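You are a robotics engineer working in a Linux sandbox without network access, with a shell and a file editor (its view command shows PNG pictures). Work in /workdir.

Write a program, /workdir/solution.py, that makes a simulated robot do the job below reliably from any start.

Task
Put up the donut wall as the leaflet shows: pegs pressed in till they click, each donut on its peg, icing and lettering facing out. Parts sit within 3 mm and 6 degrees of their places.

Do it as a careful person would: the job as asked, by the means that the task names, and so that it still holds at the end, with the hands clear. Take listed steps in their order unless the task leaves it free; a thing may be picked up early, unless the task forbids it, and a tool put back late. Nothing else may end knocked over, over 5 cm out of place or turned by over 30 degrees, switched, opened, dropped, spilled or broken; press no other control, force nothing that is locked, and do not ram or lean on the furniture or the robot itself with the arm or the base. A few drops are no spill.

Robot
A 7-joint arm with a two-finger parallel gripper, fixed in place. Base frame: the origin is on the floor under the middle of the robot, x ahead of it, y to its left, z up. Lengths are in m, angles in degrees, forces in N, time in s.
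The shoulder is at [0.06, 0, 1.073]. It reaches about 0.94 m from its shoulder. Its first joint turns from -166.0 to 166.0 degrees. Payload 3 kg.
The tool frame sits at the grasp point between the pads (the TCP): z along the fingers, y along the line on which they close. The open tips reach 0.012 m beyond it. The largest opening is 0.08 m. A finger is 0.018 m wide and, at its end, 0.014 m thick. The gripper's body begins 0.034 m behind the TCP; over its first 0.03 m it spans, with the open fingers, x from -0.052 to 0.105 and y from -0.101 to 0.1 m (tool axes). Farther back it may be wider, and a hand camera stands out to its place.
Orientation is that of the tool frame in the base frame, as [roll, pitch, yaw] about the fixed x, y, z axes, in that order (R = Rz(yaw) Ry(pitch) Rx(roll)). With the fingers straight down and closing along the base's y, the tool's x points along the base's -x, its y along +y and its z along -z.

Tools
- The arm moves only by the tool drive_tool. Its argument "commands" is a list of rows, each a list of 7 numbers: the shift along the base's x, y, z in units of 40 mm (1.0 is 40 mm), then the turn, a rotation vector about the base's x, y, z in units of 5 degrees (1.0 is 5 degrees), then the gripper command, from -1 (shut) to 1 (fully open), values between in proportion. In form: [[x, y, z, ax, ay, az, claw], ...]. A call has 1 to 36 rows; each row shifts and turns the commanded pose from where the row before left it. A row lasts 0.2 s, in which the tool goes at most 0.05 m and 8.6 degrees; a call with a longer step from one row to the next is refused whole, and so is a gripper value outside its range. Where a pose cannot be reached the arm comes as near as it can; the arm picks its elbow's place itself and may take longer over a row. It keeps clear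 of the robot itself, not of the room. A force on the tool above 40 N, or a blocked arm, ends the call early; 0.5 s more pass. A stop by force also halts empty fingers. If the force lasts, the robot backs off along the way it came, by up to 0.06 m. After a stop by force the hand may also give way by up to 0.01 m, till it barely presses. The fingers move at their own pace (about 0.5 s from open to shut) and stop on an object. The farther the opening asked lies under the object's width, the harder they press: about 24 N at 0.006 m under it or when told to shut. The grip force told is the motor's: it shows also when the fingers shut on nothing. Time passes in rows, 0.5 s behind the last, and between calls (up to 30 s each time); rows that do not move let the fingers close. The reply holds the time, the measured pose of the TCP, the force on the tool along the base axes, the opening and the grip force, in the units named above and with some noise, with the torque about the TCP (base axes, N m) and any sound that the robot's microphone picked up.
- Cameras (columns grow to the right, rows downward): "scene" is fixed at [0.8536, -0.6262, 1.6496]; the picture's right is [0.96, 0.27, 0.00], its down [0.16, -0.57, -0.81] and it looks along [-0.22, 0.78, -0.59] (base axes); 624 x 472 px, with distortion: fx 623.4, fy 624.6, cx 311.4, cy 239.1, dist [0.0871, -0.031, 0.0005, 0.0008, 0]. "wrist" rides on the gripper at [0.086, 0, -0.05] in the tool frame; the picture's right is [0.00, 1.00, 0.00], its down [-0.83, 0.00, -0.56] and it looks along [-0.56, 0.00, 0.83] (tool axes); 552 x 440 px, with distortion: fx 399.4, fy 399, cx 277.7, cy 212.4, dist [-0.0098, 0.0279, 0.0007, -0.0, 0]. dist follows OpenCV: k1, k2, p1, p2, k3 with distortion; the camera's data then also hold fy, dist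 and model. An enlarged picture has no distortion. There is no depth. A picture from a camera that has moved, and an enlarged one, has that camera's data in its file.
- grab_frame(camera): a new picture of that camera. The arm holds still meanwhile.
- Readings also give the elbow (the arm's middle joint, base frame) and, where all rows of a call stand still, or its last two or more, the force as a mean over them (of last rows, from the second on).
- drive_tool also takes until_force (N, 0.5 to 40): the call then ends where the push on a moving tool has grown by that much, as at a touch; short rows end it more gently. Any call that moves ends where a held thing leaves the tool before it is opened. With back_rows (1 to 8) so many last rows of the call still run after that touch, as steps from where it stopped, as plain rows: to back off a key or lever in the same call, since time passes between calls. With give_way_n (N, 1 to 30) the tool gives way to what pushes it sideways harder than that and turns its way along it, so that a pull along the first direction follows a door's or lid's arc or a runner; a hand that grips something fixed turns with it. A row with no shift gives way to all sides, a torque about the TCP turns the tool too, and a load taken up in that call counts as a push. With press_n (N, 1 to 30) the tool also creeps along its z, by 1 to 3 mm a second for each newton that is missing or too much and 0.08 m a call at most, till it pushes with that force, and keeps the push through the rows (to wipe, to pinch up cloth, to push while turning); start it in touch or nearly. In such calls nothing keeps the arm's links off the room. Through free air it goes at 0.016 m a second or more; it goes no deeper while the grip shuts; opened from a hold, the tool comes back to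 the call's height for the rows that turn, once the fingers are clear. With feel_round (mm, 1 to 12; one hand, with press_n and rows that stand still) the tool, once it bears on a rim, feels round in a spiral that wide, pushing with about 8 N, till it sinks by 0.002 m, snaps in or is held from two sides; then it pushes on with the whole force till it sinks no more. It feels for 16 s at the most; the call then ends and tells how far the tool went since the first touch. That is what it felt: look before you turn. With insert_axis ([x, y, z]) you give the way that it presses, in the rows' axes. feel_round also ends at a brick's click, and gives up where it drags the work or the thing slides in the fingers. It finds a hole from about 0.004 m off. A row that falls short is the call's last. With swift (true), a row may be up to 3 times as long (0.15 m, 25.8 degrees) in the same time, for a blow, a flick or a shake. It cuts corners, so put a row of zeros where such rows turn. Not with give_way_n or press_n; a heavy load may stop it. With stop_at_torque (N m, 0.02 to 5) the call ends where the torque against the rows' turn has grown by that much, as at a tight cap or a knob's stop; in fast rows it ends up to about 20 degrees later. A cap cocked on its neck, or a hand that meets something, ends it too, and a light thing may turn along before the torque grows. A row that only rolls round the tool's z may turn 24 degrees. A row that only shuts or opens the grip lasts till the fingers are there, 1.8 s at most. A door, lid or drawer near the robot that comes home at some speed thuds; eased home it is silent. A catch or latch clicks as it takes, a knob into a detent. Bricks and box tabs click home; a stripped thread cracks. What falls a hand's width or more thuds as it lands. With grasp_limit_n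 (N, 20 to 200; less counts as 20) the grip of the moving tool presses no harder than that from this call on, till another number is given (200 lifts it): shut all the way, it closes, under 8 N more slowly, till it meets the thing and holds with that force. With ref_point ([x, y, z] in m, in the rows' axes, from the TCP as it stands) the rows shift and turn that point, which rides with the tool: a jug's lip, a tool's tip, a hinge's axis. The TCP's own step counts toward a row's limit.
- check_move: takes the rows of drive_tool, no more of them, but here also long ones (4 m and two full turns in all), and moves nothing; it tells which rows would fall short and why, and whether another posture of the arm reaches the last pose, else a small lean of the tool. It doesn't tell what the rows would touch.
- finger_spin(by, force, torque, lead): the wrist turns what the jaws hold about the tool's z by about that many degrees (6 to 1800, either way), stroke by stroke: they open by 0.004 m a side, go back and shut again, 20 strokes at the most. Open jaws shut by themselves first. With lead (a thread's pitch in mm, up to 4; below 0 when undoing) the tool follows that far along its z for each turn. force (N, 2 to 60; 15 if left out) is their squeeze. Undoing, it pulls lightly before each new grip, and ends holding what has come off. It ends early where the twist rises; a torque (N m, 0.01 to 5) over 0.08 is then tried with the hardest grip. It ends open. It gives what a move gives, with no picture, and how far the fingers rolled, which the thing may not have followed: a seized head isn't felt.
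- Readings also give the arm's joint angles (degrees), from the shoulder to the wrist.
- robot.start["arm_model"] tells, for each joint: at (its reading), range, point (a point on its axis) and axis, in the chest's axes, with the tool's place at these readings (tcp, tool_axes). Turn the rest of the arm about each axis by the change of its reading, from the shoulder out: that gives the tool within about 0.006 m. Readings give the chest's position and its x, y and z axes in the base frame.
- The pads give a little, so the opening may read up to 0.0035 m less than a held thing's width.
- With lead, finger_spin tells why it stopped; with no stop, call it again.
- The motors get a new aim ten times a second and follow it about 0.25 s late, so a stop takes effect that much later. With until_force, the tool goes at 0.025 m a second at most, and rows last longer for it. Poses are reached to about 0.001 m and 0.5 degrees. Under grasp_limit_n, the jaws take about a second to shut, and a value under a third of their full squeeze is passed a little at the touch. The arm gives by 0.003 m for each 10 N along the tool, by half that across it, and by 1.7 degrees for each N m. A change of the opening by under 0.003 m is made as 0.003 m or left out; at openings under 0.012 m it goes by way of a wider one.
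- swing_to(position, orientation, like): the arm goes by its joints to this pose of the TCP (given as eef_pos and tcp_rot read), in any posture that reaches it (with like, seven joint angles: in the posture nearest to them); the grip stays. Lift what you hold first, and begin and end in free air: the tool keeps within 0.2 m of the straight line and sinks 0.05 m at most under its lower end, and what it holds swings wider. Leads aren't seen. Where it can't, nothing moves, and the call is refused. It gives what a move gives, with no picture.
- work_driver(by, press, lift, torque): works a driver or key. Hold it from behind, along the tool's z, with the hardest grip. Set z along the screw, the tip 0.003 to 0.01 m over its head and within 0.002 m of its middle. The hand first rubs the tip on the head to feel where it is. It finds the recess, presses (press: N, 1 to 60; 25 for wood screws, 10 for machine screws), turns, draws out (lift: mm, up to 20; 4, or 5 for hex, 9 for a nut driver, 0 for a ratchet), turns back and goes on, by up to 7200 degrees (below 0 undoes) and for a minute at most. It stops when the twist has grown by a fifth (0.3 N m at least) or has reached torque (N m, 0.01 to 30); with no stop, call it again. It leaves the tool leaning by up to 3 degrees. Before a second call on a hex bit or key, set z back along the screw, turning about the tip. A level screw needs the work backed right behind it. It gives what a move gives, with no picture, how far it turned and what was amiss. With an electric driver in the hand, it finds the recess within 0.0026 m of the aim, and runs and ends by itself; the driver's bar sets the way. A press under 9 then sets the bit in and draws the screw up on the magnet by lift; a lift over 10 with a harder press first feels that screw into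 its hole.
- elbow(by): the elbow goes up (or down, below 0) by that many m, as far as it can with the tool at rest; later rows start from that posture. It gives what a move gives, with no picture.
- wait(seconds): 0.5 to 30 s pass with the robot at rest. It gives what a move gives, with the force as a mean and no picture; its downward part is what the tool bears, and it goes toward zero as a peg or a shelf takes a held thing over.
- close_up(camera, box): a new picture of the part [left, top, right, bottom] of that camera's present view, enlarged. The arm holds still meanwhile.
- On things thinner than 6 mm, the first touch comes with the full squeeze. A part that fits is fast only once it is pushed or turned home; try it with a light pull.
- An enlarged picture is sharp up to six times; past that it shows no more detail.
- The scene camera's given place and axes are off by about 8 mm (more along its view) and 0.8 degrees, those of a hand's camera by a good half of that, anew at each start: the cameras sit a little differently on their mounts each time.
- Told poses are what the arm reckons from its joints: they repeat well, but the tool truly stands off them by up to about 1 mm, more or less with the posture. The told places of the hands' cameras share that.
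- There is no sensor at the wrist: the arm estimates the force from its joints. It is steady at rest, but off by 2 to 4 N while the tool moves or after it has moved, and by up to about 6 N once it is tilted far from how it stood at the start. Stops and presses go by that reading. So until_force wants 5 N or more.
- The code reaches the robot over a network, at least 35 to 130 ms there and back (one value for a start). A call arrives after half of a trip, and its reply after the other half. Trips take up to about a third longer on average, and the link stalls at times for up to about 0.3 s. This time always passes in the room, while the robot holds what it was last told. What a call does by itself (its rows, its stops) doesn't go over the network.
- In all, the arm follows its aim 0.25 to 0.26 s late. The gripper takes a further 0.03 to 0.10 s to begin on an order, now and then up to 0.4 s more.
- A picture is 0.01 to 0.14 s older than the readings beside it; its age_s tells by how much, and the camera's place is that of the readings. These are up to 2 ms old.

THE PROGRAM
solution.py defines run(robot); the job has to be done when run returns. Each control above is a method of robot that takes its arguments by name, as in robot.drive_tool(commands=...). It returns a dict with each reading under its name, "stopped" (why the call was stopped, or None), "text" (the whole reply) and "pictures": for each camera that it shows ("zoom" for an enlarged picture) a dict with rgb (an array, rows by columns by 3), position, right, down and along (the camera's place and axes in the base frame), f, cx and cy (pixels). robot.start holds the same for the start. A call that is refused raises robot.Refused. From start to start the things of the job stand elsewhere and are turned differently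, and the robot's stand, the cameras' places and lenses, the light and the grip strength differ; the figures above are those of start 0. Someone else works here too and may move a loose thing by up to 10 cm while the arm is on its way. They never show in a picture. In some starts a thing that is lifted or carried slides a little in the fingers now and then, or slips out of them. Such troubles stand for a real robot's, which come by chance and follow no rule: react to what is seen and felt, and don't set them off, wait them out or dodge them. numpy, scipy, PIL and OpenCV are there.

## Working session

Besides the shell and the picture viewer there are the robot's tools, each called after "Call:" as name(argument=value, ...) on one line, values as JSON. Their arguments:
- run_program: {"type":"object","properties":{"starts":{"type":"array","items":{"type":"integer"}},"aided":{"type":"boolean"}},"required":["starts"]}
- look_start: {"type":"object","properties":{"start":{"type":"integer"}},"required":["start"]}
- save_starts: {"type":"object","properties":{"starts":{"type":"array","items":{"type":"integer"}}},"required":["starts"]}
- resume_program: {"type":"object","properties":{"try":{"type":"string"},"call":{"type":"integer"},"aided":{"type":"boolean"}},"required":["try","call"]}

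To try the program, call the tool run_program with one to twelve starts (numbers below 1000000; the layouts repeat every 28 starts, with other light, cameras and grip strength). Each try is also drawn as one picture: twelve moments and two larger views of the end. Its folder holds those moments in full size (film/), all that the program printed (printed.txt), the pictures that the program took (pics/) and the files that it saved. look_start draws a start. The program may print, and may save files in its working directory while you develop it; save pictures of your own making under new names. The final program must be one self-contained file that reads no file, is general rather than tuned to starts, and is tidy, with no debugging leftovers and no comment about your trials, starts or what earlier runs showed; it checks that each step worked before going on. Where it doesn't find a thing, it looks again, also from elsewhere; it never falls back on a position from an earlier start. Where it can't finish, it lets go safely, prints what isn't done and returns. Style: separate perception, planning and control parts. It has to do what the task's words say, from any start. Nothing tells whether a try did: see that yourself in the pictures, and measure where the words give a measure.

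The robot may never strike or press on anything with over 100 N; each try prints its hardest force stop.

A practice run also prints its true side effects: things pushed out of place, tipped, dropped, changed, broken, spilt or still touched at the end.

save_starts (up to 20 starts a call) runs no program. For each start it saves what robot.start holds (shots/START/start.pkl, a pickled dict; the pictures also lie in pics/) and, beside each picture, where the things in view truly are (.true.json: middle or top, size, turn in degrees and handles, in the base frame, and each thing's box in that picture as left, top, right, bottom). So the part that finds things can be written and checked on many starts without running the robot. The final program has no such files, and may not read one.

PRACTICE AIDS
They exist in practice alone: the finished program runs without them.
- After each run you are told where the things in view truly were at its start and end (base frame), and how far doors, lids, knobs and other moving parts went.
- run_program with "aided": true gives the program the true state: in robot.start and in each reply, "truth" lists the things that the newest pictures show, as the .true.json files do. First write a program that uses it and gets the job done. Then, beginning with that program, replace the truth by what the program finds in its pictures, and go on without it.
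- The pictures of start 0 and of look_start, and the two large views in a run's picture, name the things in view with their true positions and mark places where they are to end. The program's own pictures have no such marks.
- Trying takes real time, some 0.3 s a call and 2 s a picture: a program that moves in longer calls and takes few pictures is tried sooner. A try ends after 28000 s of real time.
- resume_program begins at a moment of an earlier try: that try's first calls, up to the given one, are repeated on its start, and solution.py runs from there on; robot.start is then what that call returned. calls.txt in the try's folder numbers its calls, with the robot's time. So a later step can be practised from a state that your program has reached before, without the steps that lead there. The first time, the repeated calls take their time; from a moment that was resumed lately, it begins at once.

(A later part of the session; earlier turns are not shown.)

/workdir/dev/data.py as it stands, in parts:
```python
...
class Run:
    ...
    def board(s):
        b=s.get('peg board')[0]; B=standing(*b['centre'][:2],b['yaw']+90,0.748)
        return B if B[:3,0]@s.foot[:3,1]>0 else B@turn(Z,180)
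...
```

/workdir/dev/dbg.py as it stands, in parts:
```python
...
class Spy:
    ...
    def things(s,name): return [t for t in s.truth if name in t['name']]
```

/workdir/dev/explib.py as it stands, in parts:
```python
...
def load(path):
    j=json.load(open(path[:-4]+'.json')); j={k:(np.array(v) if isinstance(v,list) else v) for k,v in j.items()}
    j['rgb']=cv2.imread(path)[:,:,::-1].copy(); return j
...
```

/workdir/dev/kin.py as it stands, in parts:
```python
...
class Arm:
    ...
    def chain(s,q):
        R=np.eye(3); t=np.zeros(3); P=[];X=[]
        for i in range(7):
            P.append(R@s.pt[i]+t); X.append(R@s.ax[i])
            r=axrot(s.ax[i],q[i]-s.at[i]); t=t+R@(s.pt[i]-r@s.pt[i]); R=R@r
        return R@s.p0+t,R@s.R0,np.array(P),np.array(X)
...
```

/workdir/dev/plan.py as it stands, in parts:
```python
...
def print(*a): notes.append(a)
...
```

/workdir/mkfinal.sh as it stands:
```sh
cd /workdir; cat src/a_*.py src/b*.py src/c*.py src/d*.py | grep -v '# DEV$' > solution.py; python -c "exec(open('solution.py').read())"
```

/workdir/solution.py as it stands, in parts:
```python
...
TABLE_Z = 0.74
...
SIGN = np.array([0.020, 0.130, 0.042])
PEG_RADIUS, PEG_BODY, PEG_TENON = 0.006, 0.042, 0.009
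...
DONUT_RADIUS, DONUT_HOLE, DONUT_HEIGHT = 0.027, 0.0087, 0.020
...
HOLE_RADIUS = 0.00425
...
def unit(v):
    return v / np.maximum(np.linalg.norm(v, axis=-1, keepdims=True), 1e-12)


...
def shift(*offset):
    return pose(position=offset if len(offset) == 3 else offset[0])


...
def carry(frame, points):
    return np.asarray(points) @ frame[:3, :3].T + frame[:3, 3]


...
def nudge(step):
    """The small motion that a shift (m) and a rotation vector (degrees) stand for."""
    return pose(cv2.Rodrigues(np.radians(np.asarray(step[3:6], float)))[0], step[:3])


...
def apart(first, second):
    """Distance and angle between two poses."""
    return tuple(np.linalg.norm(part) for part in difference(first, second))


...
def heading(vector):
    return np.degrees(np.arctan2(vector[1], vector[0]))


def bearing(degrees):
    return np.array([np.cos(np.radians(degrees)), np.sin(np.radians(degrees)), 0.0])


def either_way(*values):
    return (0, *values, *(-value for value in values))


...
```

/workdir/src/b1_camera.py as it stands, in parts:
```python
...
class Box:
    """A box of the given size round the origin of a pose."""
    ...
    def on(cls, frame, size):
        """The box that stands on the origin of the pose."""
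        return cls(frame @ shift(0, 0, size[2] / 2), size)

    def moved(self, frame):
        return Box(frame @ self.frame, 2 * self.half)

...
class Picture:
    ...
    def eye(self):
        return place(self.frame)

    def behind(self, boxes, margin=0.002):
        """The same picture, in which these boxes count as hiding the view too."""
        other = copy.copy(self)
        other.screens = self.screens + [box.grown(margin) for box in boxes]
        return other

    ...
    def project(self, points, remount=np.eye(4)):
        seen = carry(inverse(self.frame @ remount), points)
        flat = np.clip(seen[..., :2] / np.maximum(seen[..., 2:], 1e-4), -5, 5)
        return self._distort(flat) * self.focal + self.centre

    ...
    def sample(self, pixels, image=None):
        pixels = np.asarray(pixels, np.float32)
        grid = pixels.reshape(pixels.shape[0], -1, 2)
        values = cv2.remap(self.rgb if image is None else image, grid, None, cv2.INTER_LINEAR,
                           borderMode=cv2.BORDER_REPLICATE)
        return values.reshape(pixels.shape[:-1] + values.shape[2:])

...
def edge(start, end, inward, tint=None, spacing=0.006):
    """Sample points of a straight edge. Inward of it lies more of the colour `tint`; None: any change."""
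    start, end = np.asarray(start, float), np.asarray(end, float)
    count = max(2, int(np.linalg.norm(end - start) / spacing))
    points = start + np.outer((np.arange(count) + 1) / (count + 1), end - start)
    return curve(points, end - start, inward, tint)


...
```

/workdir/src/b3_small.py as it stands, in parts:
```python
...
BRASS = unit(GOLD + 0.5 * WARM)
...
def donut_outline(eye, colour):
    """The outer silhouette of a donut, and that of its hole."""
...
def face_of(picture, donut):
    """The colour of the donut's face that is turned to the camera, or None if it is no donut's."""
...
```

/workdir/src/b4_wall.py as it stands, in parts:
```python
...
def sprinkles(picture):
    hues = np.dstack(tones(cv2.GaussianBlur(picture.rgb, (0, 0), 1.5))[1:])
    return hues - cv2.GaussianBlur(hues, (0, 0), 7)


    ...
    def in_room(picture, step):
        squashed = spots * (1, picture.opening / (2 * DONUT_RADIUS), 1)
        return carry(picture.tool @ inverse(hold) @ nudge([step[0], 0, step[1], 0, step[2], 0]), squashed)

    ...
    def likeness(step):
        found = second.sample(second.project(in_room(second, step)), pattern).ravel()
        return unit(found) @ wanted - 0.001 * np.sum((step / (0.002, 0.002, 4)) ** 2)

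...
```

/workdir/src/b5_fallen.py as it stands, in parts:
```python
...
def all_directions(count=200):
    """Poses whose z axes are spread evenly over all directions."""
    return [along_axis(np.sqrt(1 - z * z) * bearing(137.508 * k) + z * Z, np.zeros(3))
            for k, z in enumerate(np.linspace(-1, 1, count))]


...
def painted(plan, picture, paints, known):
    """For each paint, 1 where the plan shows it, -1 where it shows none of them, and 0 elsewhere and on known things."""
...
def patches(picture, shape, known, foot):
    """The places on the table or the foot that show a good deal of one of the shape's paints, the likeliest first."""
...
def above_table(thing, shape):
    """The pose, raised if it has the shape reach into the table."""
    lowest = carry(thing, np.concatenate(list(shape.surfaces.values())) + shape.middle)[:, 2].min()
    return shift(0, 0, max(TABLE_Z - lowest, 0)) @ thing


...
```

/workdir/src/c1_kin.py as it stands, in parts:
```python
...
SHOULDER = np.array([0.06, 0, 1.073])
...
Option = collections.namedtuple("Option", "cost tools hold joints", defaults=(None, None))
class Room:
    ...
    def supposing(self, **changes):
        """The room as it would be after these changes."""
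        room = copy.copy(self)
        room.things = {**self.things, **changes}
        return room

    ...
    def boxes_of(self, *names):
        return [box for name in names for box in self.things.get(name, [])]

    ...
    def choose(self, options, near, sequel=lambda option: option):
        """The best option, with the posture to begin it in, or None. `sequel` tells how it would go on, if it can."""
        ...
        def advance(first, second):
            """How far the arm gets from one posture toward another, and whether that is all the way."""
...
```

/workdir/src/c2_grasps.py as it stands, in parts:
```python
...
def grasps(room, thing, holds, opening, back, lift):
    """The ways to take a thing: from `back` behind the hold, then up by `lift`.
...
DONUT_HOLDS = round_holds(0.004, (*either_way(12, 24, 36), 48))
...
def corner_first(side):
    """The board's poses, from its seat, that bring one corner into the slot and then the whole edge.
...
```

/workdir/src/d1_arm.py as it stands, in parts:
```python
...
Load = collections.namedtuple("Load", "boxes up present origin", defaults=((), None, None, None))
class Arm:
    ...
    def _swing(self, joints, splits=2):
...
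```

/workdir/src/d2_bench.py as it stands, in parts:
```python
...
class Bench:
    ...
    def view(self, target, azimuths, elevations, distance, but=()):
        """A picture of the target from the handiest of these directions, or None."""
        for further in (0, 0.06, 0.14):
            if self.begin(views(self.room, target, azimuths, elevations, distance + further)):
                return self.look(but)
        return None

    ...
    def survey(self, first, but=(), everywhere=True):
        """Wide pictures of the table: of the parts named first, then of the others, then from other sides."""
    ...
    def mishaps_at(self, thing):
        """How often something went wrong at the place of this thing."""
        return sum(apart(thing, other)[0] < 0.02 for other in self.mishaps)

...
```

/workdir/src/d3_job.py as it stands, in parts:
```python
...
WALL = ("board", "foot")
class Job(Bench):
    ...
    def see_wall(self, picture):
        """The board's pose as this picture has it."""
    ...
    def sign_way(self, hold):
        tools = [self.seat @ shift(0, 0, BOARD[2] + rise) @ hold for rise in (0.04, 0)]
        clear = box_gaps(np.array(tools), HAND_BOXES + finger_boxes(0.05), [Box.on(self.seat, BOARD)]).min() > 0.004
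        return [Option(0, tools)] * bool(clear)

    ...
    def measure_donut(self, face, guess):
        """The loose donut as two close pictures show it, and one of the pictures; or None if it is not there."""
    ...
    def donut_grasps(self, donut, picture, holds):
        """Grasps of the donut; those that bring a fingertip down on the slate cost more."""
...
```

```bash
cd /workdir && cat src/c1_kin.py
```

```text
# ------------------------------------------------------------------------------------------------
# Planning: kinematics, clearance and routes
# ------------------------------------------------------------------------------------------------
SHOULDER = np.array([0.06, 0, 1.073])
UPPER_ARM, FOREARM, HAND = np.array([[0.0825, 0, 0.316], [-0.0825, 0, 0.384], [-0.088, 0, 0.207]])
LIMITS = np.radians([[-164, 164], [-99, 99], [-164, 164], [6, 174], [-164, 164], [-33, 179], [-209, 119]])
JOINT_COST = np.array([1.0, 1.0, 0.8, 0.8, 0.6, 0.6, 0.4])
# Link (0 upper arm, 1 forearm, 2 its turning part, 3 wrist), place in the link, radius.
ARM_BALLS = [(0, (0, 0, 0.12), 0.07), (0, (0, 0, 0.22), 0.07), (0, (0.0825, 0.045, 0.316), 0.065),
             (0, (0.0825, -0.045, 0.316), 0.065), (1, (-0.0825, 0, 0.09), 0.065), (1, (-0.0825, 0, 0.16), 0.062),
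             (2, (0, 0.06, -0.16), 0.045), (2, (0, 0.08, -0.11), 0.04), (2, (0, 0.08, -0.06), 0.042),
             (2, (0, 0.07, 0), 0.055), (3, (0, 0, 0), 0.052), (3, (-0.045, 0, 0), 0.05), (3, (-0.088, 0, -0.015), 0.05),
             (3, (-0.088, 0, 0.025), 0.048), (3, (-0.088, 0, 0.065), 0.046)]
HAND_BOXES = [Box.between(np.eye(4), low, high) for low, high in (
    ((-0.022, -0.102, -0.065), (0.022, 0.102, -0.034)), ((-0.031, -0.102, -0.105), (0.031, 0.102, -0.065)),
    ((-0.052, -0.017, -0.085), (-0.025, 0.017, -0.044)), ((0.025, -0.015, -0.112), (0.095, 0.015, -0.075)),
    ((0.071, -0.02, -0.082), (0.107, 0.02, -0.046)), ((-0.042, -0.042, -0.16), (0.042, 0.042, -0.105)))]


def spin(angle, i, j):
    """Rotation matrices that turn axis i toward axis j."""
    result = np.zeros(np.shape(angle) + (3, 3))
    result[..., 3 - i - j, 3 - i - j] = 1
    result[..., i, i] = result[..., j, j] = np.cos(angle)
    result[..., j, i], result[..., i, j] = np.sin(angle), -np.sin(angle)
    return result


def about_z(angle):
    return spin(angle, 0, 1)


def about_y(angle):
    return spin(angle, 2, 0)


def forward(joints):
    """The tool's poses, and the rotation and origin of each link."""
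    q = np.moveaxis(np.asarray(joints), -1, 0)
    upper = about_z(q[0]) @ about_y(q[1]) @ about_z(q[2])
    fore, elbow = upper @ about_y(q[3]), SHOULDER + upper @ UPPER_ARM
    roll, wrist = fore @ about_z(q[4]), elbow + fore @ FOREARM
    hand = roll @ about_y(q[5])
    tool = np.zeros(hand.shape[:-2] + (4, 4))
    tool[..., :3, :3], tool[..., :3, 3], tool[..., 3, 3] = hand @ about_z(q[6]), wrist + hand @ HAND, 1
    return tool, [(upper, SHOULDER), (fore, elbow), (roll, wrist), (hand, wrist)]


def leeway(joints):
    """How far the joints are from their limits, and the elbow from being straight."""
    return np.minimum(np.minimum(joints - LIMITS[:, 0], LIMITS[:, 1] - joints).min(-1), joints[..., 3] - 0.58)


def within_reach(tools):
    """Whether the arm is long enough for these poses of the tool."""
    flange = tools[:, :3, 3] - HAND[2] * tools[:, :3, 2] - SHOULDER
    along, across = (flange * tools[:, :3, 2]).sum(1), np.linalg.norm(np.cross(flange, tools[:, :3, 2]), axis=1)
    return np.hypot(along, across + HAND[0]) < np.linalg.norm(UPPER_ARM) + np.linalg.norm(FOREARM) - 0.002


def postures(tool):
    """All postures that reach this pose of the tool, sampled along the last joint."""
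    q7 = np.arange(*LIMITS[6], np.radians(2))
    hand = tool[:3, :3] @ about_z(-q7)
    reach = place(tool) - hand @ HAND - SHOULDER
    upper, fore = np.linalg.norm(UPPER_ARM), np.linalg.norm(FOREARM)
    bend = ((reach * reach).sum(1) - upper ** 2 - fore ** 2) / (2 * upper * fore)
    q4 = np.arccos(np.clip(bend, -1, 1)) + np.arctan2(*UPPER_ARM[::2]) - np.arctan2(*FOREARM[::2])
    in_fore, in_hand = about_y(-q4) @ UPPER_ARM + FOREARM, np.einsum("nji,nj->ni", hand, reach)
    sine = -in_hand[:, 1] / in_fore[:, 0]
    usable = (np.abs(bend) < 1) & (np.abs(sine) <= 1)
    q7, hand, q4, in_fore, in_hand, sine = (item[usable] for item in (q7, hand, q4, in_fore, in_hand, sine))
    found = []
    for q5 in (np.arcsin(sine), np.copysign(np.pi, sine) - np.arcsin(sine)):
        q6 = np.arctan2(in_fore[:, 0] * np.cos(q5), in_fore[:, 2]) - np.arctan2(in_hand[:, 0], in_hand[:, 2])
        q6 = (q6 + np.pi) % (2 * np.pi) - np.pi
        arm = hand @ about_y(-q6) @ about_z(-q5) @ about_y(-q4)
        for s in (1, -1):
            found.append(np.c_[np.arctan2(s * arm[:, 1, 2], s * arm[:, 0, 2]), s * np.arccos(arm[:, 2, 2].clip(-1, 1)),
                               np.arctan2(s * arm[:, 2, 1], -s * arm[:, 2, 0]), q4, q5, q6, q7])
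    found = np.vstack(found)
    return found[leeway(found) > 0.02]


def joint_distance(first, second):
    return np.linalg.norm((first - second) * JOINT_COST, axis=-1)


def stacked(boxes):
    return np.array([box.frame for box in boxes]), np.array([box.half for box in boxes])


def point_gaps(points, frames, half):
    """The distance of each point from each of the stacked boxes."""
    local = np.einsum("bji,...bj->...bi", frames[:, :3, :3], points[..., None, :] - frames[:, :3, 3])
    return np.linalg.norm(np.maximum(np.abs(local) - half, 0), axis=-1)


def box_gaps(tools, carried, obstacles):
    """For each tool pose, a lower bound of the gap between the boxes that it carries and the obstacles."""
    (frames, own), (others, other) = stacked(carried), stacked(obstacles)
    frames = tools[:, None] @ frames
    gaps = point_gaps(frames[..., :3, 3], others, other) - np.linalg.norm(own, axis=1)[:, None]
    near = np.nonzero(gaps < 0.05)
    frames, own, others, other = frames[near[:2]], own[near[1]], others[near[2]], other[near[2]]
    axes = frames[:, :3, :3].swapaxes(1, 2) @ others[:, :3, :3]
    offset, size = np.einsum("nji,nj->ni", frames[:, :3, :3], others[:, :3, 3] - frames[:, :3, 3]), np.abs(axes)
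    gap = np.maximum((np.abs(offset) - own - np.einsum("nij,nj->ni", size, other)).max(1),
                     (np.abs(np.einsum("nij,ni->nj", axes, offset)) - other - np.einsum("nij,ni->nj", size, own)).max(1))
    for i, j in itertools.product(range(3), repeat=2):
        a, b, c, d = (i + 1) % 3, (i + 2) % 3, (j + 1) % 3, (j + 2) % 3
        across = (np.abs(offset[:, b] * axes[:, a, j] - offset[:, a] * axes[:, b, j])
                  - own[:, a] * size[:, b, j] - own[:, b] * size[:, a, j]
                  - other[:, c] * size[:, i, d] - other[:, d] * size[:, i, c])
        length = np.sqrt(np.maximum(1 - axes[:, i, j] ** 2, 0))
        gap = np.where(length > 0.05, np.maximum(gap, across / np.maximum(length, 0.05)), gap)
    gaps[near] = np.maximum(gaps[near], gap)
    return gaps.min((1, 2))


def arm_gaps(joints, obstacles):
    """For each posture, the gap between the arm's links and the obstacles or the arm's own column."""
    links = forward(joints)[1]
    balls = np.stack([links[link][1] + links[link][0] @ np.array(at) for link, at, _ in ARM_BALLS], 1)
    radii = np.array([radius for _, _, radius in ARM_BALLS])
    room = point_gaps(balls, *stacked(obstacles)).min(-1) - radii
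    above = np.maximum(balls[:, 6:, 2] - SHOULDER[2], 0)
    column = np.hypot(np.linalg.norm(balls[:, 6:, :2] - SHOULDER[:2], axis=-1), above) - radii[6:] - 0.1
    return np.minimum(room.min(1), column.min(1))


# A way to do something: the tool's poses in turn, how it holds a thing, and the posture to begin in.
Option = collections.namedtuple("Option", "cost tools hold joints", defaults=(None, None))


class Room:
    """What the arm has to keep clear of, as named lists of boxes; and where the fingers have been already."""

    def __init__(self):
        self.things = {"table": [Box.between(np.eye(4), (-2, -2, 0), (2, 2, TABLE_Z))],
                       "mast": [Box.between(np.eye(4), (-0.21, 0.11, 0), (-0.09, 0.23, 2))]}
        self.middle, self.grasps_tried = np.eye(4), []
        self.expect_unseen(0.23)

    def expect_unseen(self, height):
        """Things that have not been found yet may be this tall."""
        self.things["unseen"] = [Box.between(np.eye(4), (-2, -2, 0), (2, 2, TABLE_Z + height))]

    def furnish(self, foot):
        """Enters what stands round the foot: the wall, the leaflet and the light-up letters."""
        self.middle, leaflet = foot, foot @ shift(0.085, 0, 0) @ turn(Y, 35)
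        self.things.update(wall=[Box.between(foot, (0.32, -2, 0), (1, 2, 2))],
                           leaflet=[Box.between(leaflet, (0, -0.50, 0), (0.2, -0.02, 0.34))],
                           letters=[Box.between(foot, (-0.03, 0.55, 0), (0.1, 2, 0.045)),
                                    Box.between(foot, (0.0, 0.57, 0), (0.09, 2, 0.22))])

    def supposing(self, **changes):
        """The room as it would be after these changes."""
        room = copy.copy(self)
        room.things = {**self.things, **changes}
        return room

    def boxes(self, but=()):
        return [box for name, boxes in self.things.items() if name not in but for box in boxes]

    def boxes_of(self, *names):
        return [box for name in names for box in self.things.get(name, [])]

    def hand_gap(self, tools, opening, load=(), but=()):
        return box_gaps(np.reshape(tools, (-1, 4, 4)), HAND_BOXES + finger_boxes(opening) + list(load), self.boxes(but))

    def inside(self, points):
        """How far points lie within the table's edges."""
        x, y, _ = np.moveaxis(carry(inverse(self.middle), points), -1, 0)
        return np.min([x + 0.295, 0.3 - x, y + 0.455, 0.7 - y], 0)

    def exposure(self, joints):
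        """How high a carried thing is over the table; near and beyond its edges that counts for more."""
        points = forward(joints)[0][:, :3, 3]
        return points[:, 2] - TABLE_Z + 2 * np.maximum(0.07 - self.inside(points), 0)

    def gap(self, joints, opening, load, up=None):
        """The clearance of each posture; none where the tool's direction `up` leans too far."""
        tools = forward(joints)[0]
        own = Box.between(shift(SHOULDER), (-0.1, -0.1, -0.4), (0.1, 0.1, 0.1))
        carried = HAND_BOXES + finger_boxes(opening) + list(load)
        gap = np.minimum(box_gaps(tools, carried, self.boxes() + [own]), arm_gaps(joints, self.boxes()))
        return gap if up is None else np.where(tools[:, 2, :3] @ up > 0.85, gap, -1)

    def follow(self, tools, near=None):
        """The best posture from which the arm can run through these poses in turn, and its cost."""
        joints = cost = None
        for tool in reversed(tools):
            here = postures(tool)
            if not len(here):
                return None, np.inf
            gap = arm_gaps(here, self.boxes())
            own = (8 * np.maximum(0.25 - leeway(here), 0) + 40 * np.maximum(0.04 - gap, 0)
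                   + 4 * np.maximum(SHOULDER[2] + 0.05 - forward(here)[1][1][1][:, 2], 0))
            own[gap < 0.008] = np.inf
            if joints is not None:
                way = joint_distance(here[:, None], joints)
                own = np.maximum(own, (cost + np.where(way < 1.0, 0.3 * way, np.inf)).min(1))
            joints, cost = here, own
        if near is not None:
            cost = cost + 0.3 * joint_distance(joints, near)
        return (joints[np.argmin(cost)], cost.min()) if np.isfinite(cost.min()) else (None, np.inf)

    def choose(self, options, near, sequel=lambda option: option):
        """The best option, with the posture to begin it in, or None. `sequel` tells how it would go on, if it can."""
        best, lowest = None, np.inf
        for option in sorted(options, key=lambda option: option.cost):
            if option.cost >= lowest:
                break
            joints, effort = self.follow(option.tools, near)
            option = option._replace(joints=joints)
            then = option.cost + effort < lowest and sequel(option)
            total = option.cost + effort + 0.3 * joint_distance(joints, then.joints) if then else np.inf
            if total < lowest:
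                best, lowest = option, total
        return best

    def choose_first(self, options, near, sequel):
        """As `choose`, for sequels that take long to work out: the easiest option that can go on, and its sequel."""
        ways = [(option, *self.follow(option.tools, near)) for option in sorted(options, key=lambda option: option.cost)[:150]]
        for option, joints, effort in sorted(ways, key=lambda way: way[0].cost + way[2]):
            then = np.isfinite(effort) and sequel(option._replace(joints=joints))
            if then:
                return option._replace(joints=joints), then
        return None, None

    def route(self, start, goal, held, margin, detour, random):
        """Postures by which the arm gets to the goal with this margin, or None. `held` is as for `gap`.

        The exposure stays within `detour` of that at the ends. A tree grows from either end till the two meet.
        """
        ends = np.array([start, goal])
        end_gaps, ceiling = self.gap(ends, *held), self.exposure(ends).max() + detour

        def advance(first, second):
            """How far the arm gets from one posture toward another, and whether that is all the way."""
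            way = np.linspace(first, second, 2 + int(joint_distance(first, second) / 0.04))
            need = np.minimum(margin, (end_gaps - 0.004 + 2 * margin * joint_distance(way[:, None], ends)).min(1))
            for k in range(0, len(way), 16):
                stretch = way[k:k + 16]
                blocked = np.flatnonzero((self.gap(stretch, *held) < need[k:k + 16]) | (self.exposure(stretch) > ceiling))
                if len(blocked):
                    return way[max(k + blocked[0] - 3, 0)], False
            return second, True

        def grow(tree, target):
            path = min(tree, key=lambda path: joint_distance(path[-1], target))
            reached, arrived = advance(path[-1], target)
            if joint_distance(reached, path[-1]) > 0.05 or arrived:
                path = path + [reached]
                tree.append(path)
            return path, arrived

        def straighten(path):
            path = [stop for a, b in zip(path, path[1:]) for stop in np.linspace(a, b, 4)[:-1]] + path[-1:]
            kept = [0]
            while kept[-1] < len(path) - 1:
                kept.append(next((k for k in range(len(path) - 1, kept[-1] + 1, -1) if advance(path[kept[-1]], path[k])[1]),
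                                 kept[-1] + 1))
            return [path[k] for k in kept]

        if advance(start, goal)[1]:
            return [goal]
        trees, upward = ([[start]], [[goal]]), []
        for (rise, draw), end in itertools.product(((0.05, 0), (0.15, 0), (0.15, 0.2), (0.28, 0), (0.28, 0.2)), ends):
            tool = forward(end)[0]
            higher = postures(shift(rise * Z + draw * (SHOULDER - place(tool))) @ tool)
            upward.append(higher[np.argmin(joint_distance(higher, end))] if len(higher) else end)
        for count in range(600):
            side = count % 2
            around = trees[side][random.integers(len(trees[side]))][-1]
            target = around + 0.4 * random.random() * (ends[1 - side] - around) + 0.6 * random.random() * random.standard_normal(7)
            target = upward[count] if count < len(upward) else np.clip(target, LIMITS[:, 0] + 0.1, LIMITS[:, 1] - 0.1)
            path, _ = grow(trees[side], np.maximum(target, [-9, -9, -9, 0.6, -9, -9, -9]))
            other, met = grow(trees[1 - side], path[-1])
            if met:
                path = path + other[-2::-1]
                return straighten(straighten(path if side else path[::-1])[::-1])[1:]
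        return None
```

```bash
cd /workdir && cat > dev/final.py <<'E'
import glob,re,ast,collections
text='\n\n\n'.join(open(f).read().strip('\n') for f in sorted(glob.glob('/workdir/src/[a-d]*.py')))+'\n'
text=''.join(l for l in text.splitlines(True) if not l.rstrip().endswith('# DEV'))
text=re.sub(r'\n{4,}','\n\n\n',text)
open('/workdir/solution.py','w').write(text)
tree=ast.parse(text); exec(compile(tree,'solution','exec'),{})
used=collections.Counter()
for n in ast.walk(tree):
    if isinstance(n,ast.Name) and isinstance(n.ctx,ast.Load): used[n.id]+=1
    if isinstance(n,ast.Attribute) and isinstance(n.ctx,ast.Load): used[n.attr]+=1
for n in ast.walk(tree):
    names=[]
    if isinstance(n,(ast.FunctionDef,ast.ClassDef)): names=[n.name]
    if isinstance(n,(ast.Import,ast.ImportFrom)): names=[a.name for a in n.names]
    if isinstance(n,ast.Name) and isinstance(n.ctx,ast.Store): names=[n.id]
    if isinstance(n,ast.Attribute) and isinstance(n.ctx,ast.Store): names=[n.attr]
    for x in names:
        if not used[x] and not x.startswith('_') and x!='run': print('unused',x,n.lineno)
for f in ast.walk(tree):
    if isinstance(f,ast.FunctionDef):
        loads={n.id for n in ast.walk(f) if isinstance(n,ast.Name) and isinstance(n.ctx,ast.Load)}
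        for x in {n.id for n in ast.walk(f) if isinstance(n,ast.Name) and isinstance(n.ctx,ast.Store)}|{a.arg for a in f.args.args}:
            if x not in loads and not x.startswith('_') and x!='self': print('unused local',f.name,x)
print(len(text.splitlines()),'lines; longest',max(map(len,text.splitlines())))
E
echo 'cd /workdir; python dev/final.py' > mkfinal.sh; sh mkfinal.sh; grep -n "open(\|truth\|DEV\|import " solution.py; awk 'length>125 {print FILENAME": "FNR": "length}' src/*.py | wc -l
```

```text
unused numpy 16
2586 lines; longest 142
8:import collections
9:import contextlib
10:import copy
11:import functools
12:import itertools
13:import warnings
15:import cv2
16:import numpy as np
17:from scipy import ndimage
18:from scipy.spatial.transform import Rotation
45
```

```bash
cd /workdir && cp solution.py /tmp/before.py && cat > dev/wrap.py <<'E'
import glob,io,tokenize,re
LIM=120
def breakpoints(lines,i):
    """(column to break at, indent of the continuation, depth) for line i"""
    toks=list(tokenize.generate_tokens(io.StringIO(''.join(lines)).readline))
    stack=[]; out=[]; fs=0
    for k,t in enumerate(toks):
        if t.type==tokenize.FSTRING_START: fs+=1
        if t.type==tokenize.FSTRING_END: fs-=1
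        if fs: continue
        if t.start[0]>i+1: break
        if t.start[0]==i+1 and stack and t.start[1]>len(lines[i])-len(lines[i].lstrip()):
            prev=toks[k-1]
            if t.type==tokenize.NAME and t.string in('for','if','and','or','else') and prev.string not in '([{': out.append((t.start[1],stack[-1],len(stack),0))
            elif prev.string==',' and prev.type==tokenize.OP: out.append((t.start[1],stack[-1],len(stack),0.3))
            elif t.type==tokenize.OP and t.string in('+','@','&','|','*','-') and lines[i][t.end[1]]==' ': out.append((t.start[1],stack[-1],len(stack),0.5+0.3*(t.string in '*@')))
        if t.type==tokenize.OP and t.string in '([{': stack.append(t.end[1])
        if t.type==tokenize.OP and t.string in ')]}': stack.pop()
    return out
for f in sorted(glob.glob('src/*.py')):
    lines=open(f).read().splitlines(True); i=0
    while i<len(lines):
        l=lines[i].rstrip('\n')
        if len(l)>LIM and not l.endswith('# DEV'):
            c=[b for b in breakpoints(lines,i) if b[0]-1<=LIM and b[1]+len(l)-b[0]<=LIM and b[0]-b[1]>12]
            if c:
                col,ind,_,_=min(c,key=lambda b:(b[2]+b[3],-b[0]))
                lines[i:i+1]=[l[:col].rstrip()+'\n',' '*ind+l[col:]+'\n']
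            else: print(f,i+1,l)
        i+=1
    open(f,'w').write(''.join(lines))
E
cp -r src /tmp/src_backup; python dev/wrap.py; sh mkfinal.sh; python -c "
import ast
print(ast.dump(ast.parse(open('/tmp/before.py').read()))==ast.dump(ast.parse(open('/workdir/solution.py').read())))"; diff /tmp/before.py solution.py | grep '^>' | cut -c3- | head -250
```

```text
src/b5_fallen.py 69     """For each paint, 1 where the plan shows it, -1 where it shows none of them, and 0 elsewhere and on known things."""
src/b5_fallen.py 105         """Where points, given from the spot, fall in a square of cells that reaches so far from it; and their depths."""
src/b5_fallen.py 111         """For each shift of the shape in this attitude, the area that shows the right paint less that which does not; and its area."""
src/c2_grasps.py 40     `holds` are pairs of a cost and the tool's pose in the thing's frame. Tight ones cost more, as do those tried before.
src/c2_grasps.py 146     """The ways to set a thing down on bare table. The hold and its boxes are given from the spot that it is to go on."""
src/d3_job.py 273         """Brings the sign to a handier spot. If it has fallen over it is stood on end, from where it can be taken upright."""
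src/d3_job.py 349         """The options for bringing a peg so held into a free hole, rolled as the hand needs; best with the camera on top."""
src/d3_job.py 497             measured = known and self.measure_donut(colour, min(known, key=lambda donut: apart(donut, shift(SHOULDER))[0]
src/d3_job.py 510         """Wide pictures, for as long as a donut of this colour is missing. `known` is kept up with those that are not."""
src/d3_job.py 607         """The hold to go by once the donut has slid: its shift, and as much of its turn as leaves the hand room at the peg."""
src/d3_job.py 681         """Pushes the board back by the end of its top middle peg; let go, it settles upright against the slot's front."""
unused numpy 16
2652 lines; longest 135
True
    return [Box(donut @ turn(Z, angle), (2 * DONUT_RADIUS, 1.15 * DONUT_RADIUS, DONUT_HEIGHT))
            for angle in (0, 60, 120)]
            return trial[12] + np.concatenate([((picture.project(carry(moved, points), remount) - found)
                                                * normal).sum(1)
        return np.concatenate([weight * (picture.project(carry(foot @ nudge(step[:6]), corners), nudge(step[6:]))
                                         - pixels).ravel()
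        foot, support, remount = fit(pictures, foot_outline, foot, [0.01, 0.01, 0.002, 0, 0, 2], reach, 1.0,
                                     mount_slack)
    fits = [fit([picture], board_outline,
                standing(*(points.mean(0)[:2] + along * middle), heading(across), TABLE_Z + 0.008),
    ring, tube = (DONUT_RADIUS + DONUT_HOLE) / 2, np.array([1, 1, 0]) * (DONUT_RADIUS
                                                                         - DONUT_HOLE) / 2 + Z * DONUT_HEIGHT / 2
    spots = [radius * bearing(angle) + side * 0.008 * Z for radius in (0.014, 0.018, 0.022)
             for angle in range(0, 360, 6)]
    score = np.maximum(roundness((np.abs(plan.gold + 2) + np.maximum(plan.warm - 18, 0)).clip(6, 36)),
                       np.minimum(pale, 2 * hollow))
    clutter = ndimage.binary_opening((np.abs(plan.warm - 17) > 9) | (np.abs(plan.gold + 2) > 9),
                                     np.ones((2, 2))) | ~plan.shown
    parts = [board_outline(eye),
             edge((x - 0.0004, -y, SLOT[2]), (x - 0.0004, y, SLOT[2]), Z, unit(0.15 * GREEN - LIGHT), 0.004)]
    sign, support, _ = fit(pictures, lambda eye: box_outline(SIGN, eye, None), home, [0.001, 0.004, 0.008, 4, 1, 1],
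                           0.008, 1.0)
    return sign if support > 0.72 and any(facing is not None and facing[:, 0] @ sign[:, 0] > 0
                                          for facing in facings) else None
    wanted, pattern = unit(first.sample(first.project(in_room(first, np.zeros(3))),
                                        sprinkles(first)).ravel()), sprinkles(second)
    tenon = [edge(way * HOLE_RADIUS * side - 0.002 * Z, way * HOLE_RADIUS * side - PEG_TENON * Z, -way * side, BRASS,
                  0.0015)
    points = turned([(DONUT_HOLE + half, 0) + bearing(angle)[:2] * (half, DONUT_HEIGHT / 2)
                     for angle in range(0, 361, 6)], 0.0014)
    return Shape({colour: points[points[:, 2] > -0.001], "dough": points[points[:, 2] <= -0.001]}, np.zeros(3),
                 all_directions(),
        self.plan = Plan(picture, along_axis(picture.eye - spot, spot), (self.half + 0.5) * shape.cell + margin,
                         shape.cell)
        self.layers, self.distance = painted(self.plan, picture, shape.surfaces,
                                             known), np.linalg.norm(picture.eye - spot)
        return (sum(cv2.matchTemplate(layer, np.float32(stencil == paint), cv2.TM_CCORR)
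                    for paint, layer in enumerate(self.layers)),
    fits = [fit(pictures, shape.outline, guess @ twin, [0.003, 0.003, 0.003, 8, 8, 8], 0.005, swell=0.5)[:2]
            for twin in shape.twins]
    return above_table(thing, shape) if support > (0.5 if likeness(pictures, shape, thing, known) > 0.2
                                                   else 0.85) else None
                     (np.abs(np.einsum("nij,ni->nj", axes, offset)) - other
                      - np.einsum("nij,ni->nj", size, own)).max(1))
        ways = [(option, *self.follow(option.tools, near))
                for option in sorted(options, key=lambda option: option.cost)[:150]]
                blocked = np.flatnonzero((self.gap(stretch, *held) < need[k:k + 16])
                                         | (self.exposure(stretch) > ceiling))
                kept.append(next((k for k in range(len(path) - 1, kept[-1] + 1, -1)
                                  if advance(path[kept[-1]], path[k])[1]),
            target = around + 0.4 * random.random() * (ends[1 - side]
                                                       - around) + 0.6 * random.random() * random.standard_normal(7)
    repeats = sum(((np.linalg.norm(tools[:, :3, 3] - place(tried), axis=1) < 0.015)
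                   & (np.abs(tools[:, :3, 1] @ tried[:3, 1]) > 0.95)
            for height, offset, side, tilt, skew,
            roll in itertools.product(heights, offsets, (90, -90), tilts, skews, rolls)]
    return [(0.06 * abs(tilt),
             downward((0, 0, 0), azimuth) @ turn(Y, tilt) @ shift(0, 0, -height - 0.00012 * abs(tilt)))
             @ downward((0, 0, 0.007 + 0.00012 * min(abs(tilt), 30) + spare), azimuth + skew) @ shift(offset, 0, 0)
             @ turn(Y, tilt))
            for azimuth, skew, tilt, offset,
            spare in itertools.product(azimuths, skews, tilts, offsets, (0.0003, 0.0015, 0.003))]
                   shift(SIGN[2] / 2 * Z) @ turn(Y, roll) @ downward((0, 0.05 * end, height), 90 * side + skew)
                   @ turn(Y, -end * side * tilt))
               + lying_holds(PEG_SIZE[2] / 2 - PEG_TENON, (90, -90), either_way(5, 12), (*either_way(14, 27), 42, 58),
                             either_way(0.008))
    spaces = [clearance(carry(thing, outline)).min() * clearance(carry(thing, hand[hand[:, 2] < 0.015])).all()
              for thing in things]
    return [shift(corner + np.array([x, side * y, z]) / 1000 + rim * Z) @ turn(Y, -lean) @ turn(X, -side * tilt)
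            @ shift(-corner)
        self.clicked |= any("heard" in line and ("snap" in line or "click" in line)
                            for line in reading["text"].splitlines())
        if self.load.present and (self.alarmed or self.opening < 0.005
                                  or self.squeeze < 0.4) and not self.load.present():
            return splits > 0 and self._swing((self.joints + joints) / 2,
                                              splits - 1) and self._swing(joints, splits - 1)
        seen = [item for item in find_donuts(picture, [donut for _, donut in self.loose_donuts])
                if self.on_table(item[1])]
        for spot in itertools.chain(first, (spot for picture in pictures
                                            for spot in patches(picture, shape, known, foot)[:4])):
        self.arm.load = Load([box.moved(back) for box in boxes], back[:3, 2] if upright
                             else None, present, self.arm.tool)
                option = self.begin([Option(cost, [shift(0, 0, rise) @ origin, origin])
                                     for cost, rise in ((0, 0.08), (2, 0.05))])
                spots = [spot._replace(hold=spot.hold @ rest)
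                         for spot in free_places(room, clearance, rest @ hold, boxes(rest))]
            picture = self.view(SHOULDER * (1, 1, 0) + distance * bearing(azimuth) + TABLE_Z * Z, [azimuth], [74, 66],
                                0.58,
                              [viewpoint(carry(self.foot, FOOT[2] * Z), self.ahead + azimuth, elevation, distance,
                                         roll + twist)])
                       for i, azimuth in enumerate(azimuths) for j, elevation in enumerate(elevations)
                       for twist in either_way(30)]
        picture = self.view(carry(self.board, 0.12 * Z), heading(self.board[:, 0]) + np.array(either_way(25, 45)),
                            (50, 60),
        return [Option(0, [self.seat @ stage @ hold
                           for stage in [shift(0, 0, 0.03) @ corner_first(side)[0], np.eye(4)]], side)
            option = self.begin([way._replace(cost=5 * self.corners_tried.count(way.hold))
                                 for way in self.board_ways(hold)])
        board = fit_wall(picture, [self.seat, self.board], set(range(len(HOLES))) - self.pegs_in,
                         self.pegs_in - self.donuts_on)
                boards.append(self.see_wall(picture.behind(self.room.things["hung sign"]
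                                                           + self.room.things["hung donuts"])))
        for sign in itertools.chain([self.sign],
                                    map(find_sign, self.survey(["left", "behind", "front"], everywhere=everywhere))):
                sign = next((told for picture in pictures if sign is not None
                             and (told := read(picture, sign)) is not None), None)
        return room.choose(grasps(room.supposing(sign=[Box.on(sign, SIGN)]), sign, holds, 0.05, 0.06, 0.05),
                           self.arm.joints,
            option, spot = self.plan_move(table, options,
                                          lambda hold: (np.eye(4) if upright else on_end(hold), pinched(hold)),
            hole = pose(on_wall(self.seat @ turn(Y, ROCK / 2), index)[:3, :3],
                        place(on_wall(self.for_the_hand(board), index)))
            near = [donut for other, donut in self.see_donuts(picture) if other == face
                    and apart(donut, guess)[0] < 0.02]
        return (sum(face == colour for face, _ in self.loose_donuts)
                + sum(ICINGS[index] == colour for index in self.donuts_on)
        holds = [inverse(nudge([*place(inverse(slid_hold)), *share * twist]) @ pose(hold[:3, :3].T))
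                 for share in (1, 0.7, 0.4, 0)]
        gaps = self.room.hand_gap([peg @ shift(0, 0, DONUT_STANDOFF) @ other for other in holds], 0.055,
                                  but=["hung donuts"])
        options = self.donut_grasps(donut, picture,
                                    DONUT_HOLDS) if donut[2, 2] > 0.6 and face_of(picture, donut) == colour else []
        option = room.choose(options, arm.joints,
                             lambda option: room.choose(self.donut_way(room, index, option.hold), option.joints))
        holds = [(cost + 3 * shallow, hold) for shallow in (0, 1)
                 for cost, hold in round_holds(0.004 + 0.003 * shallow, either_way(12, 24))
        tools = [[on_wall(self.for_the_hand(self.seat), 1, PEG_BODY + 0.012 + out) @ downward((0, 0, 0), 0)
                  @ turn(Y, tilt)
        return (["the board is not in the foot"] * (not self.board_up)
                + ["the sign is not on its tab"] * (not self.sign_up)
                + [f"donut {index + 1} ({ICINGS[index]}) is not hung" for index in holes if index not in self.donuts_on]
                + self.flaws)
```

```bash
cd /workdir && cat > /tmp/e.py <<'E'
import re
def rep(f,old,new):
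    """whitespace-insensitive replacement"""
    p='/workdir/src/'+f; s=open(p).read()
    pat=r'\s+'.join(re.escape(w) for w in old.split())
    m=list(re.finditer(pat,s)); assert len(m)==1,(f,old,len(m))
    open(p,'w').write(s[:m[0].start()]+new+s[m[0].end():])
rep('b1_camera.py','''return trial[12] + np.concatenate([((picture.project(carry(moved, points), remount) - found) * normal).sum(1) for picture, (points, found, normal, _) in zip(pictures, marks)])''',
'''misses = [((picture.project(carry(moved, points), remount) - found) * normal).sum(1)
                      for picture, (points, found, normal, _) in zip(pictures, marks)]
            return trial[12] + np.concatenate(misses)''')
rep('b2_things.py','''return np.concatenate([weight * (picture.project(carry(foot @ nudge(step[:6]), corners), nudge(step[6:])) - pixels).ravel()''',
'''points = carry(foot @ nudge(step[:6]), corners)
        return np.concatenate([weight * (picture.project(points, nudge(step[6:])) - pixels).ravel()''')
rep('b3_small.py','''ring, tube = (DONUT_RADIUS + DONUT_HOLE) / 2, np.array([1, 1, 0]) * (DONUT_RADIUS - DONUT_HOLE) / 2 + Z * DONUT_HEIGHT / 2''',
'''ring = (DONUT_RADIUS + DONUT_HOLE) / 2
    tube = np.array([1, 1, 0]) * (DONUT_RADIUS - DONUT_HOLE) / 2 + Z * DONUT_HEIGHT / 2''')
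rep('b3_small.py','''clutter = ndimage.binary_opening((np.abs(plan.warm - 17) > 9) | (np.abs(plan.gold + 2) > 9), np.ones((2, 2))) | ~plan.shown''',
'''not_wood = (np.abs(plan.warm - 17) > 9) | (np.abs(plan.gold + 2) > 9)
    clutter = ndimage.binary_opening(not_wood, np.ones((2, 2))) | ~plan.shown''')
rep('b4_wall.py','''return sign if support > 0.72 and any(facing is not None and facing[:, 0] @ sign[:, 0] > 0 for facing in facings) else None''',
'''faces_out = any(facing is not None and facing[:, 0] @ sign[:, 0] > 0 for facing in facings)
    return sign if support > 0.72 and faces_out else None''')
rep('b4_wall.py','''wanted, pattern = unit(first.sample(first.project(in_room(first, np.zeros(3))), sprinkles(first)).ravel()), sprinkles(second)''',
'''wanted = unit(first.sample(first.project(in_room(first, np.zeros(3))), sprinkles(first)).ravel())
    pattern = sprinkles(second)''')
rep('b5_fallen.py','''tenon = [edge(way * HOLE_RADIUS * side - 0.002 * Z, way * HOLE_RADIUS * side - PEG_TENON * Z, -way * side, BRASS, 0.0015) for way in (-1, 1)]''',
'''tenon = [edge(HOLE_RADIUS * out - 0.002 * Z, HOLE_RADIUS * out - PEG_TENON * Z, -out, BRASS, 0.0015)
             for out in (-side, side)]''')
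rep('b5_fallen.py','''np.zeros(3), all_directions(), lambda eye: donut_outline(eye, colour), [np.eye(4)], 0.002)''','''np.zeros(3),
                 all_directions(), lambda eye: donut_outline(eye, colour), [np.eye(4)], 0.002)''')
rep('b5_fallen.py','''self.layers, self.distance = painted(self.plan, picture, shape.surfaces, known), np.linalg.norm(picture.eye - spot)''',
'''self.layers = painted(self.plan, picture, shape.surfaces, known)
        self.distance = np.linalg.norm(picture.eye - spot)''')
rep('b5_fallen.py','''return above_table(thing, shape) if support > (0.5 if likeness(pictures, shape, thing, known) > 0.2 else 0.85) else None''',
'''enough = 0.5 if likeness(pictures, shape, thing, known) > 0.2 else 0.85
    return above_table(thing, shape) if support > enough else None''')
rep('b5_fallen.py','For each paint, 1 where the plan shows it, -1 where it shows none of them, and 0 elsewhere and on known things.','For each paint: 1 where the plan shows it, -1 where it shows none of them, 0 elsewhere and on known things.')
rep('b5_fallen.py','Where points, given from the spot, fall in a square of cells that reaches so far from it; and their depths.','Where points, given from the spot, fall in a square of cells that reaches so far; and their depths.')
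rep('b5_fallen.py','For each shift of the shape in this attitude, the area that shows the right paint less that which does not; and its area.','For each shift of the shape so turned, the area with the right paint less that without; and its own area.')
rep('c1_kin.py','''target = around + 0.4 * random.random() * (ends[1 - side] - around) + 0.6 * random.random() * random.standard_normal(7)''',
'''target = (around + 0.4 * random.random() * (ends[1 - side] - around)
                      + 0.6 * random.random() * random.standard_normal(7))''')
rep('c1_kin.py','''kept.append(next((k for k in range(len(path) - 1, kept[-1] + 1, -1) if advance(path[kept[-1]], path[k])[1]), kept[-1] + 1))''',
'''direct = (k for k in range(len(path) - 1, kept[-1] + 1, -1) if advance(path[kept[-1]], path[k])[1])
                kept.append(next(direct, kept[-1] + 1))''')
rep('c2_grasps.py','''for height, offset, side, tilt, skew, roll in itertools.product(heights, offsets, (90, -90), tilts, skews, rolls)]''',
'''for height, offset, side, tilt, skew, roll
            in itertools.product(heights, offsets, (90, -90), tilts, skews, rolls)]''')
rep('c2_grasps.py','''for azimuth, skew, tilt, offset, spare in itertools.product(azimuths, skews, tilts, offsets, (0.0003, 0.0015, 0.003))]''',
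'''for azimuth, skew, tilt, offset, spare
            in itertools.product(azimuths, skews, tilts, offsets, (0.0003, 0.0015, 0.003))]''')
rep('c2_grasps.py',"Tight ones cost more, as do those tried before.","Tight and repeated ones cost more.")
rep('c2_grasps.py',"The hold and its boxes are given from the spot that it is to go on.","The hold and its boxes are given from the spot for it.")
rep('d1_arm.py','''if self.load.present and (self.alarmed or self.opening < 0.005 or self.squeeze < 0.4) and not self.load.present():''',
'''slack = self.alarmed or self.opening < 0.005 or self.squeeze < 0.4
        if self.load.present and slack and not self.load.present():''')
rep('d1_arm.py','''return splits > 0 and self._swing((self.joints + joints) / 2, splits - 1) and self._swing(joints, splits - 1)''',
'''halfway = (self.joints + joints) / 2
            return splits > 0 and self._swing(halfway, splits - 1) and self._swing(joints, splits - 1)''')
rep('d2_bench.py','''for spot in itertools.chain(first, (spot for picture in pictures for spot in patches(picture, shape, known, foot)[:4])):''',
'''seen = (spot for picture in pictures for spot in patches(picture, shape, known, foot)[:4])
        for spot in itertools.chain(first, seen):''')
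rep('d2_bench.py','''self.arm.load = Load([box.moved(back) for box in boxes], back[:3, 2] if upright else None, present, self.arm.tool)''',
'''up = back[:3, 2] if upright else None
        self.arm.load = Load([box.moved(back) for box in boxes], up, present, self.arm.tool)''')
rep('d3_job.py','''picture = self.view(SHOULDER * (1, 1, 0) + distance * bearing(azimuth) + TABLE_Z * Z, [azimuth], [74, 66], 0.58, but=["foot"])''',
'''target = SHOULDER * (1, 1, 0) + distance * bearing(azimuth) + TABLE_Z * Z
            picture = self.view(target, [azimuth], [74, 66], 0.58, but=["foot"])''')
rep('d3_job.py','''picture = self.view(carry(self.board, 0.12 * Z), heading(self.board[:, 0]) + np.array(either_way(25, 45)), (50, 60), 0.36, but=[*WALL, "board holder"])''',
'''picture = self.view(carry(self.board, 0.12 * Z), heading(self.board[:, 0]) + np.array(either_way(25, 45)),
                            (50, 60), 0.36, but=[*WALL, "board holder"])''')
rep('d3_job.py','''return [Option(0, [self.seat @ stage @ hold for stage in [shift(0, 0, 0.03) @ corner_first(side)[0], np.eye(4)]], side) for side in (1, -1)]''',
'''return [Option(0, [self.seat @ shift(0, 0, 0.03) @ corner_first(side)[0] @ hold, self.seat @ hold], side)
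                for side in (1, -1)]''')
rep('d3_job.py','''boards.append(self.see_wall(picture.behind(self.room.things["hung sign"] + self.room.things["hung donuts"])))''',
'''boards.append(self.see_wall(picture.behind(self.room.boxes_of("hung sign", "hung donuts"))))''')
rep('d3_job.py','''for sign in itertools.chain([self.sign], map(find_sign, self.survey(["left", "behind", "front"], everywhere=everywhere))):''',
'''surveys = self.survey(["left", "behind", "front"], everywhere=everywhere)
        for sign in itertools.chain([self.sign], map(find_sign, surveys)):''')
rep('d3_job.py','''sign = next((told for picture in pictures if sign is not None and (told := read(picture, sign)) is not None), None)''',
'''readings = [] if sign is None else [read(picture, sign) for picture in pictures]
                sign = next((told for told in readings if told is not None), None)''')
rep('d3_job.py','''return room.choose(grasps(room.supposing(sign=[Box.on(sign, SIGN)]), sign, holds, 0.05, 0.06, 0.05), self.arm.joints, lambda option: room.choose(self.sign_way(option.hold), option.joints))''',
'''options = grasps(room.supposing(sign=[Box.on(sign, SIGN)]), sign, holds, 0.05, 0.06, 0.05)
        return room.choose(options, self.arm.joints,
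                           lambda option: room.choose(self.sign_way(option.hold), option.joints))''')
rep('d3_job.py','''options = self.donut_grasps(donut, picture, DONUT_HOLDS) if donut[2, 2] > 0.6 and face_of(picture, donut) == colour else []''',
'''icing_up = donut[2, 2] > 0.6 and face_of(picture, donut) == colour
        options = self.donut_grasps(donut, picture, DONUT_HOLDS) if icing_up else []''')
rep('d3_job.py','''known = [donut for face, donut in self.loose_donuts if face == colour] measured = known and self.measure_donut(colour, min(known, key=lambda donut: apart(donut, shift(SHOULDER))[0] + self.mishaps_at(donut)))''',
'''known = sorted((donut for face, donut in self.loose_donuts if face == colour),
                           key=lambda donut: apart(donut, shift(SHOULDER))[0] + self.mishaps_at(donut))
            measured = known and self.measure_donut(colour, known[0])''')
rep('d3_job.py',"If it has fallen over it is stood on end, from where it can be taken upright.","One that has fallen is stood on end, to be taken upright from there.")
rep('d3_job.py',"The options for bringing a peg so held into a free hole, rolled as the hand needs; best with the camera on top.","The ways for a peg so held into a free hole, rolled as the hand needs; best with the camera on top.")
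rep('d3_job.py',"Wide pictures, for as long as a donut of this colour is missing. `known` is kept up with those that are not.","Wide pictures, for as long as a donut of this colour is missing. Keeps the others' boxes in `known`.")
rep('d3_job.py',"The hold to go by once the donut has slid: its shift, and as much of its turn as leaves the hand room at the peg.","The hold to go by once the donut has slid: its shift, and as much of its turn as the hand has room for.")
rep('d3_job.py',"Pushes the board back by the end of its top middle peg; let go, it settles upright against the slot's front.","Pushes the board back by the end of its top middle peg; let go, it settles upright in the slot.")
rep('d3_job.py','''return (["the board is not in the foot"] * (not self.board_up) + ["the sign is not on its tab"] * (not self.sign_up) + [f"peg {index + 1} is not in" for index in holes if index not in self.pegs_in]''',
'''return (["the board is not in the foot"] * (not self.board_up)
                + ["the sign is not on its tab"] * (not self.sign_up)
                + [f"peg {index + 1} is not in" for index in holes if index not in self.pegs_in]''')
E
python /tmp/e.py; sh mkfinal.sh; awk 'length>120 {print FNR": "$0}' solution.py; tail -60 solution.py
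```

```text
unused numpy 16
2645 lines; longest 120
                tries -= 3 if isinstance(trouble, Missing) else 1
                if isinstance(trouble, Dropped):
                    self.arm.rest(2)
            if self.arm.load.boxes:
                with contextlib.suppress(Trouble):
                    self.put_back()
        return False

    def hang_donuts(self, count):
        """Hangs the donuts that are missing on the first so many pegs, and trues up all that hang."""
        for allowed in (0.0014, 0.0019, 0.0024, 1):
            for index in sorted((self.pegs_in & set(range(count))) - self.donuts_on):
                self.attempt(self.hang_donut, index, tries=9)
            hung = len(self.donuts_on)
            astray = self.inspect(allowed)
            if allowed == 1 or not astray and len(self.donuts_on) == hung:
                break
            for index, donut in astray.items():
                self.attempt(self.move_donut, index, donut, tries=1)
        if lean_of(self.board) < -0.65 and 1 in self.pegs_in:
            self.attempt(self.right_board, tries=2)
            self.inspect(1)

    def do(self):
        if not all(self.attempt(step) for step in (self.find_the_foot, self.find_the_board, self.calibrate_camera)):
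            return
        self.attempt(self.ready_sign, tries=3)
        if not self.attempt(self.put_up_board):
            return
        self.attempt(self.put_up_sign, tries=9)
        for _ in HOLES:
            self.attempt(self.press_peg, tries=9)
        for count in (3, 6):
            self.attempt(self.hang_donuts, count, tries=2)

    def stand_clear(self):
        """Sets down whatever is still held, and takes the hand away from it."""
        with contextlib.suppress(Trouble):
            if self.arm.load.boxes:
                self.put_back()
        with contextlib.suppress(Trouble):
            self.arm.get_clear()

    def undone(self):
        """What is missing from the wall, or amiss on it."""
        holes = range(len(HOLES))
        return (["the board is not in the foot"] * (not self.board_up)
                + ["the sign is not on its tab"] * (not self.sign_up)
                + [f"peg {index + 1} is not in" for index in holes if index not in self.pegs_in]
                + [f"donut {index + 1} ({ICINGS[index]}) is not hung" for index in holes if index not in self.donuts_on]
                + self.flaws)


def run(robot):
    job = Job(robot)
    try:
        job.do()
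    finally:
        job.stand_clear()
        print("Not done: " + "; ".join(job.undone()) if job.undone() else "The donut wall is up.")
```

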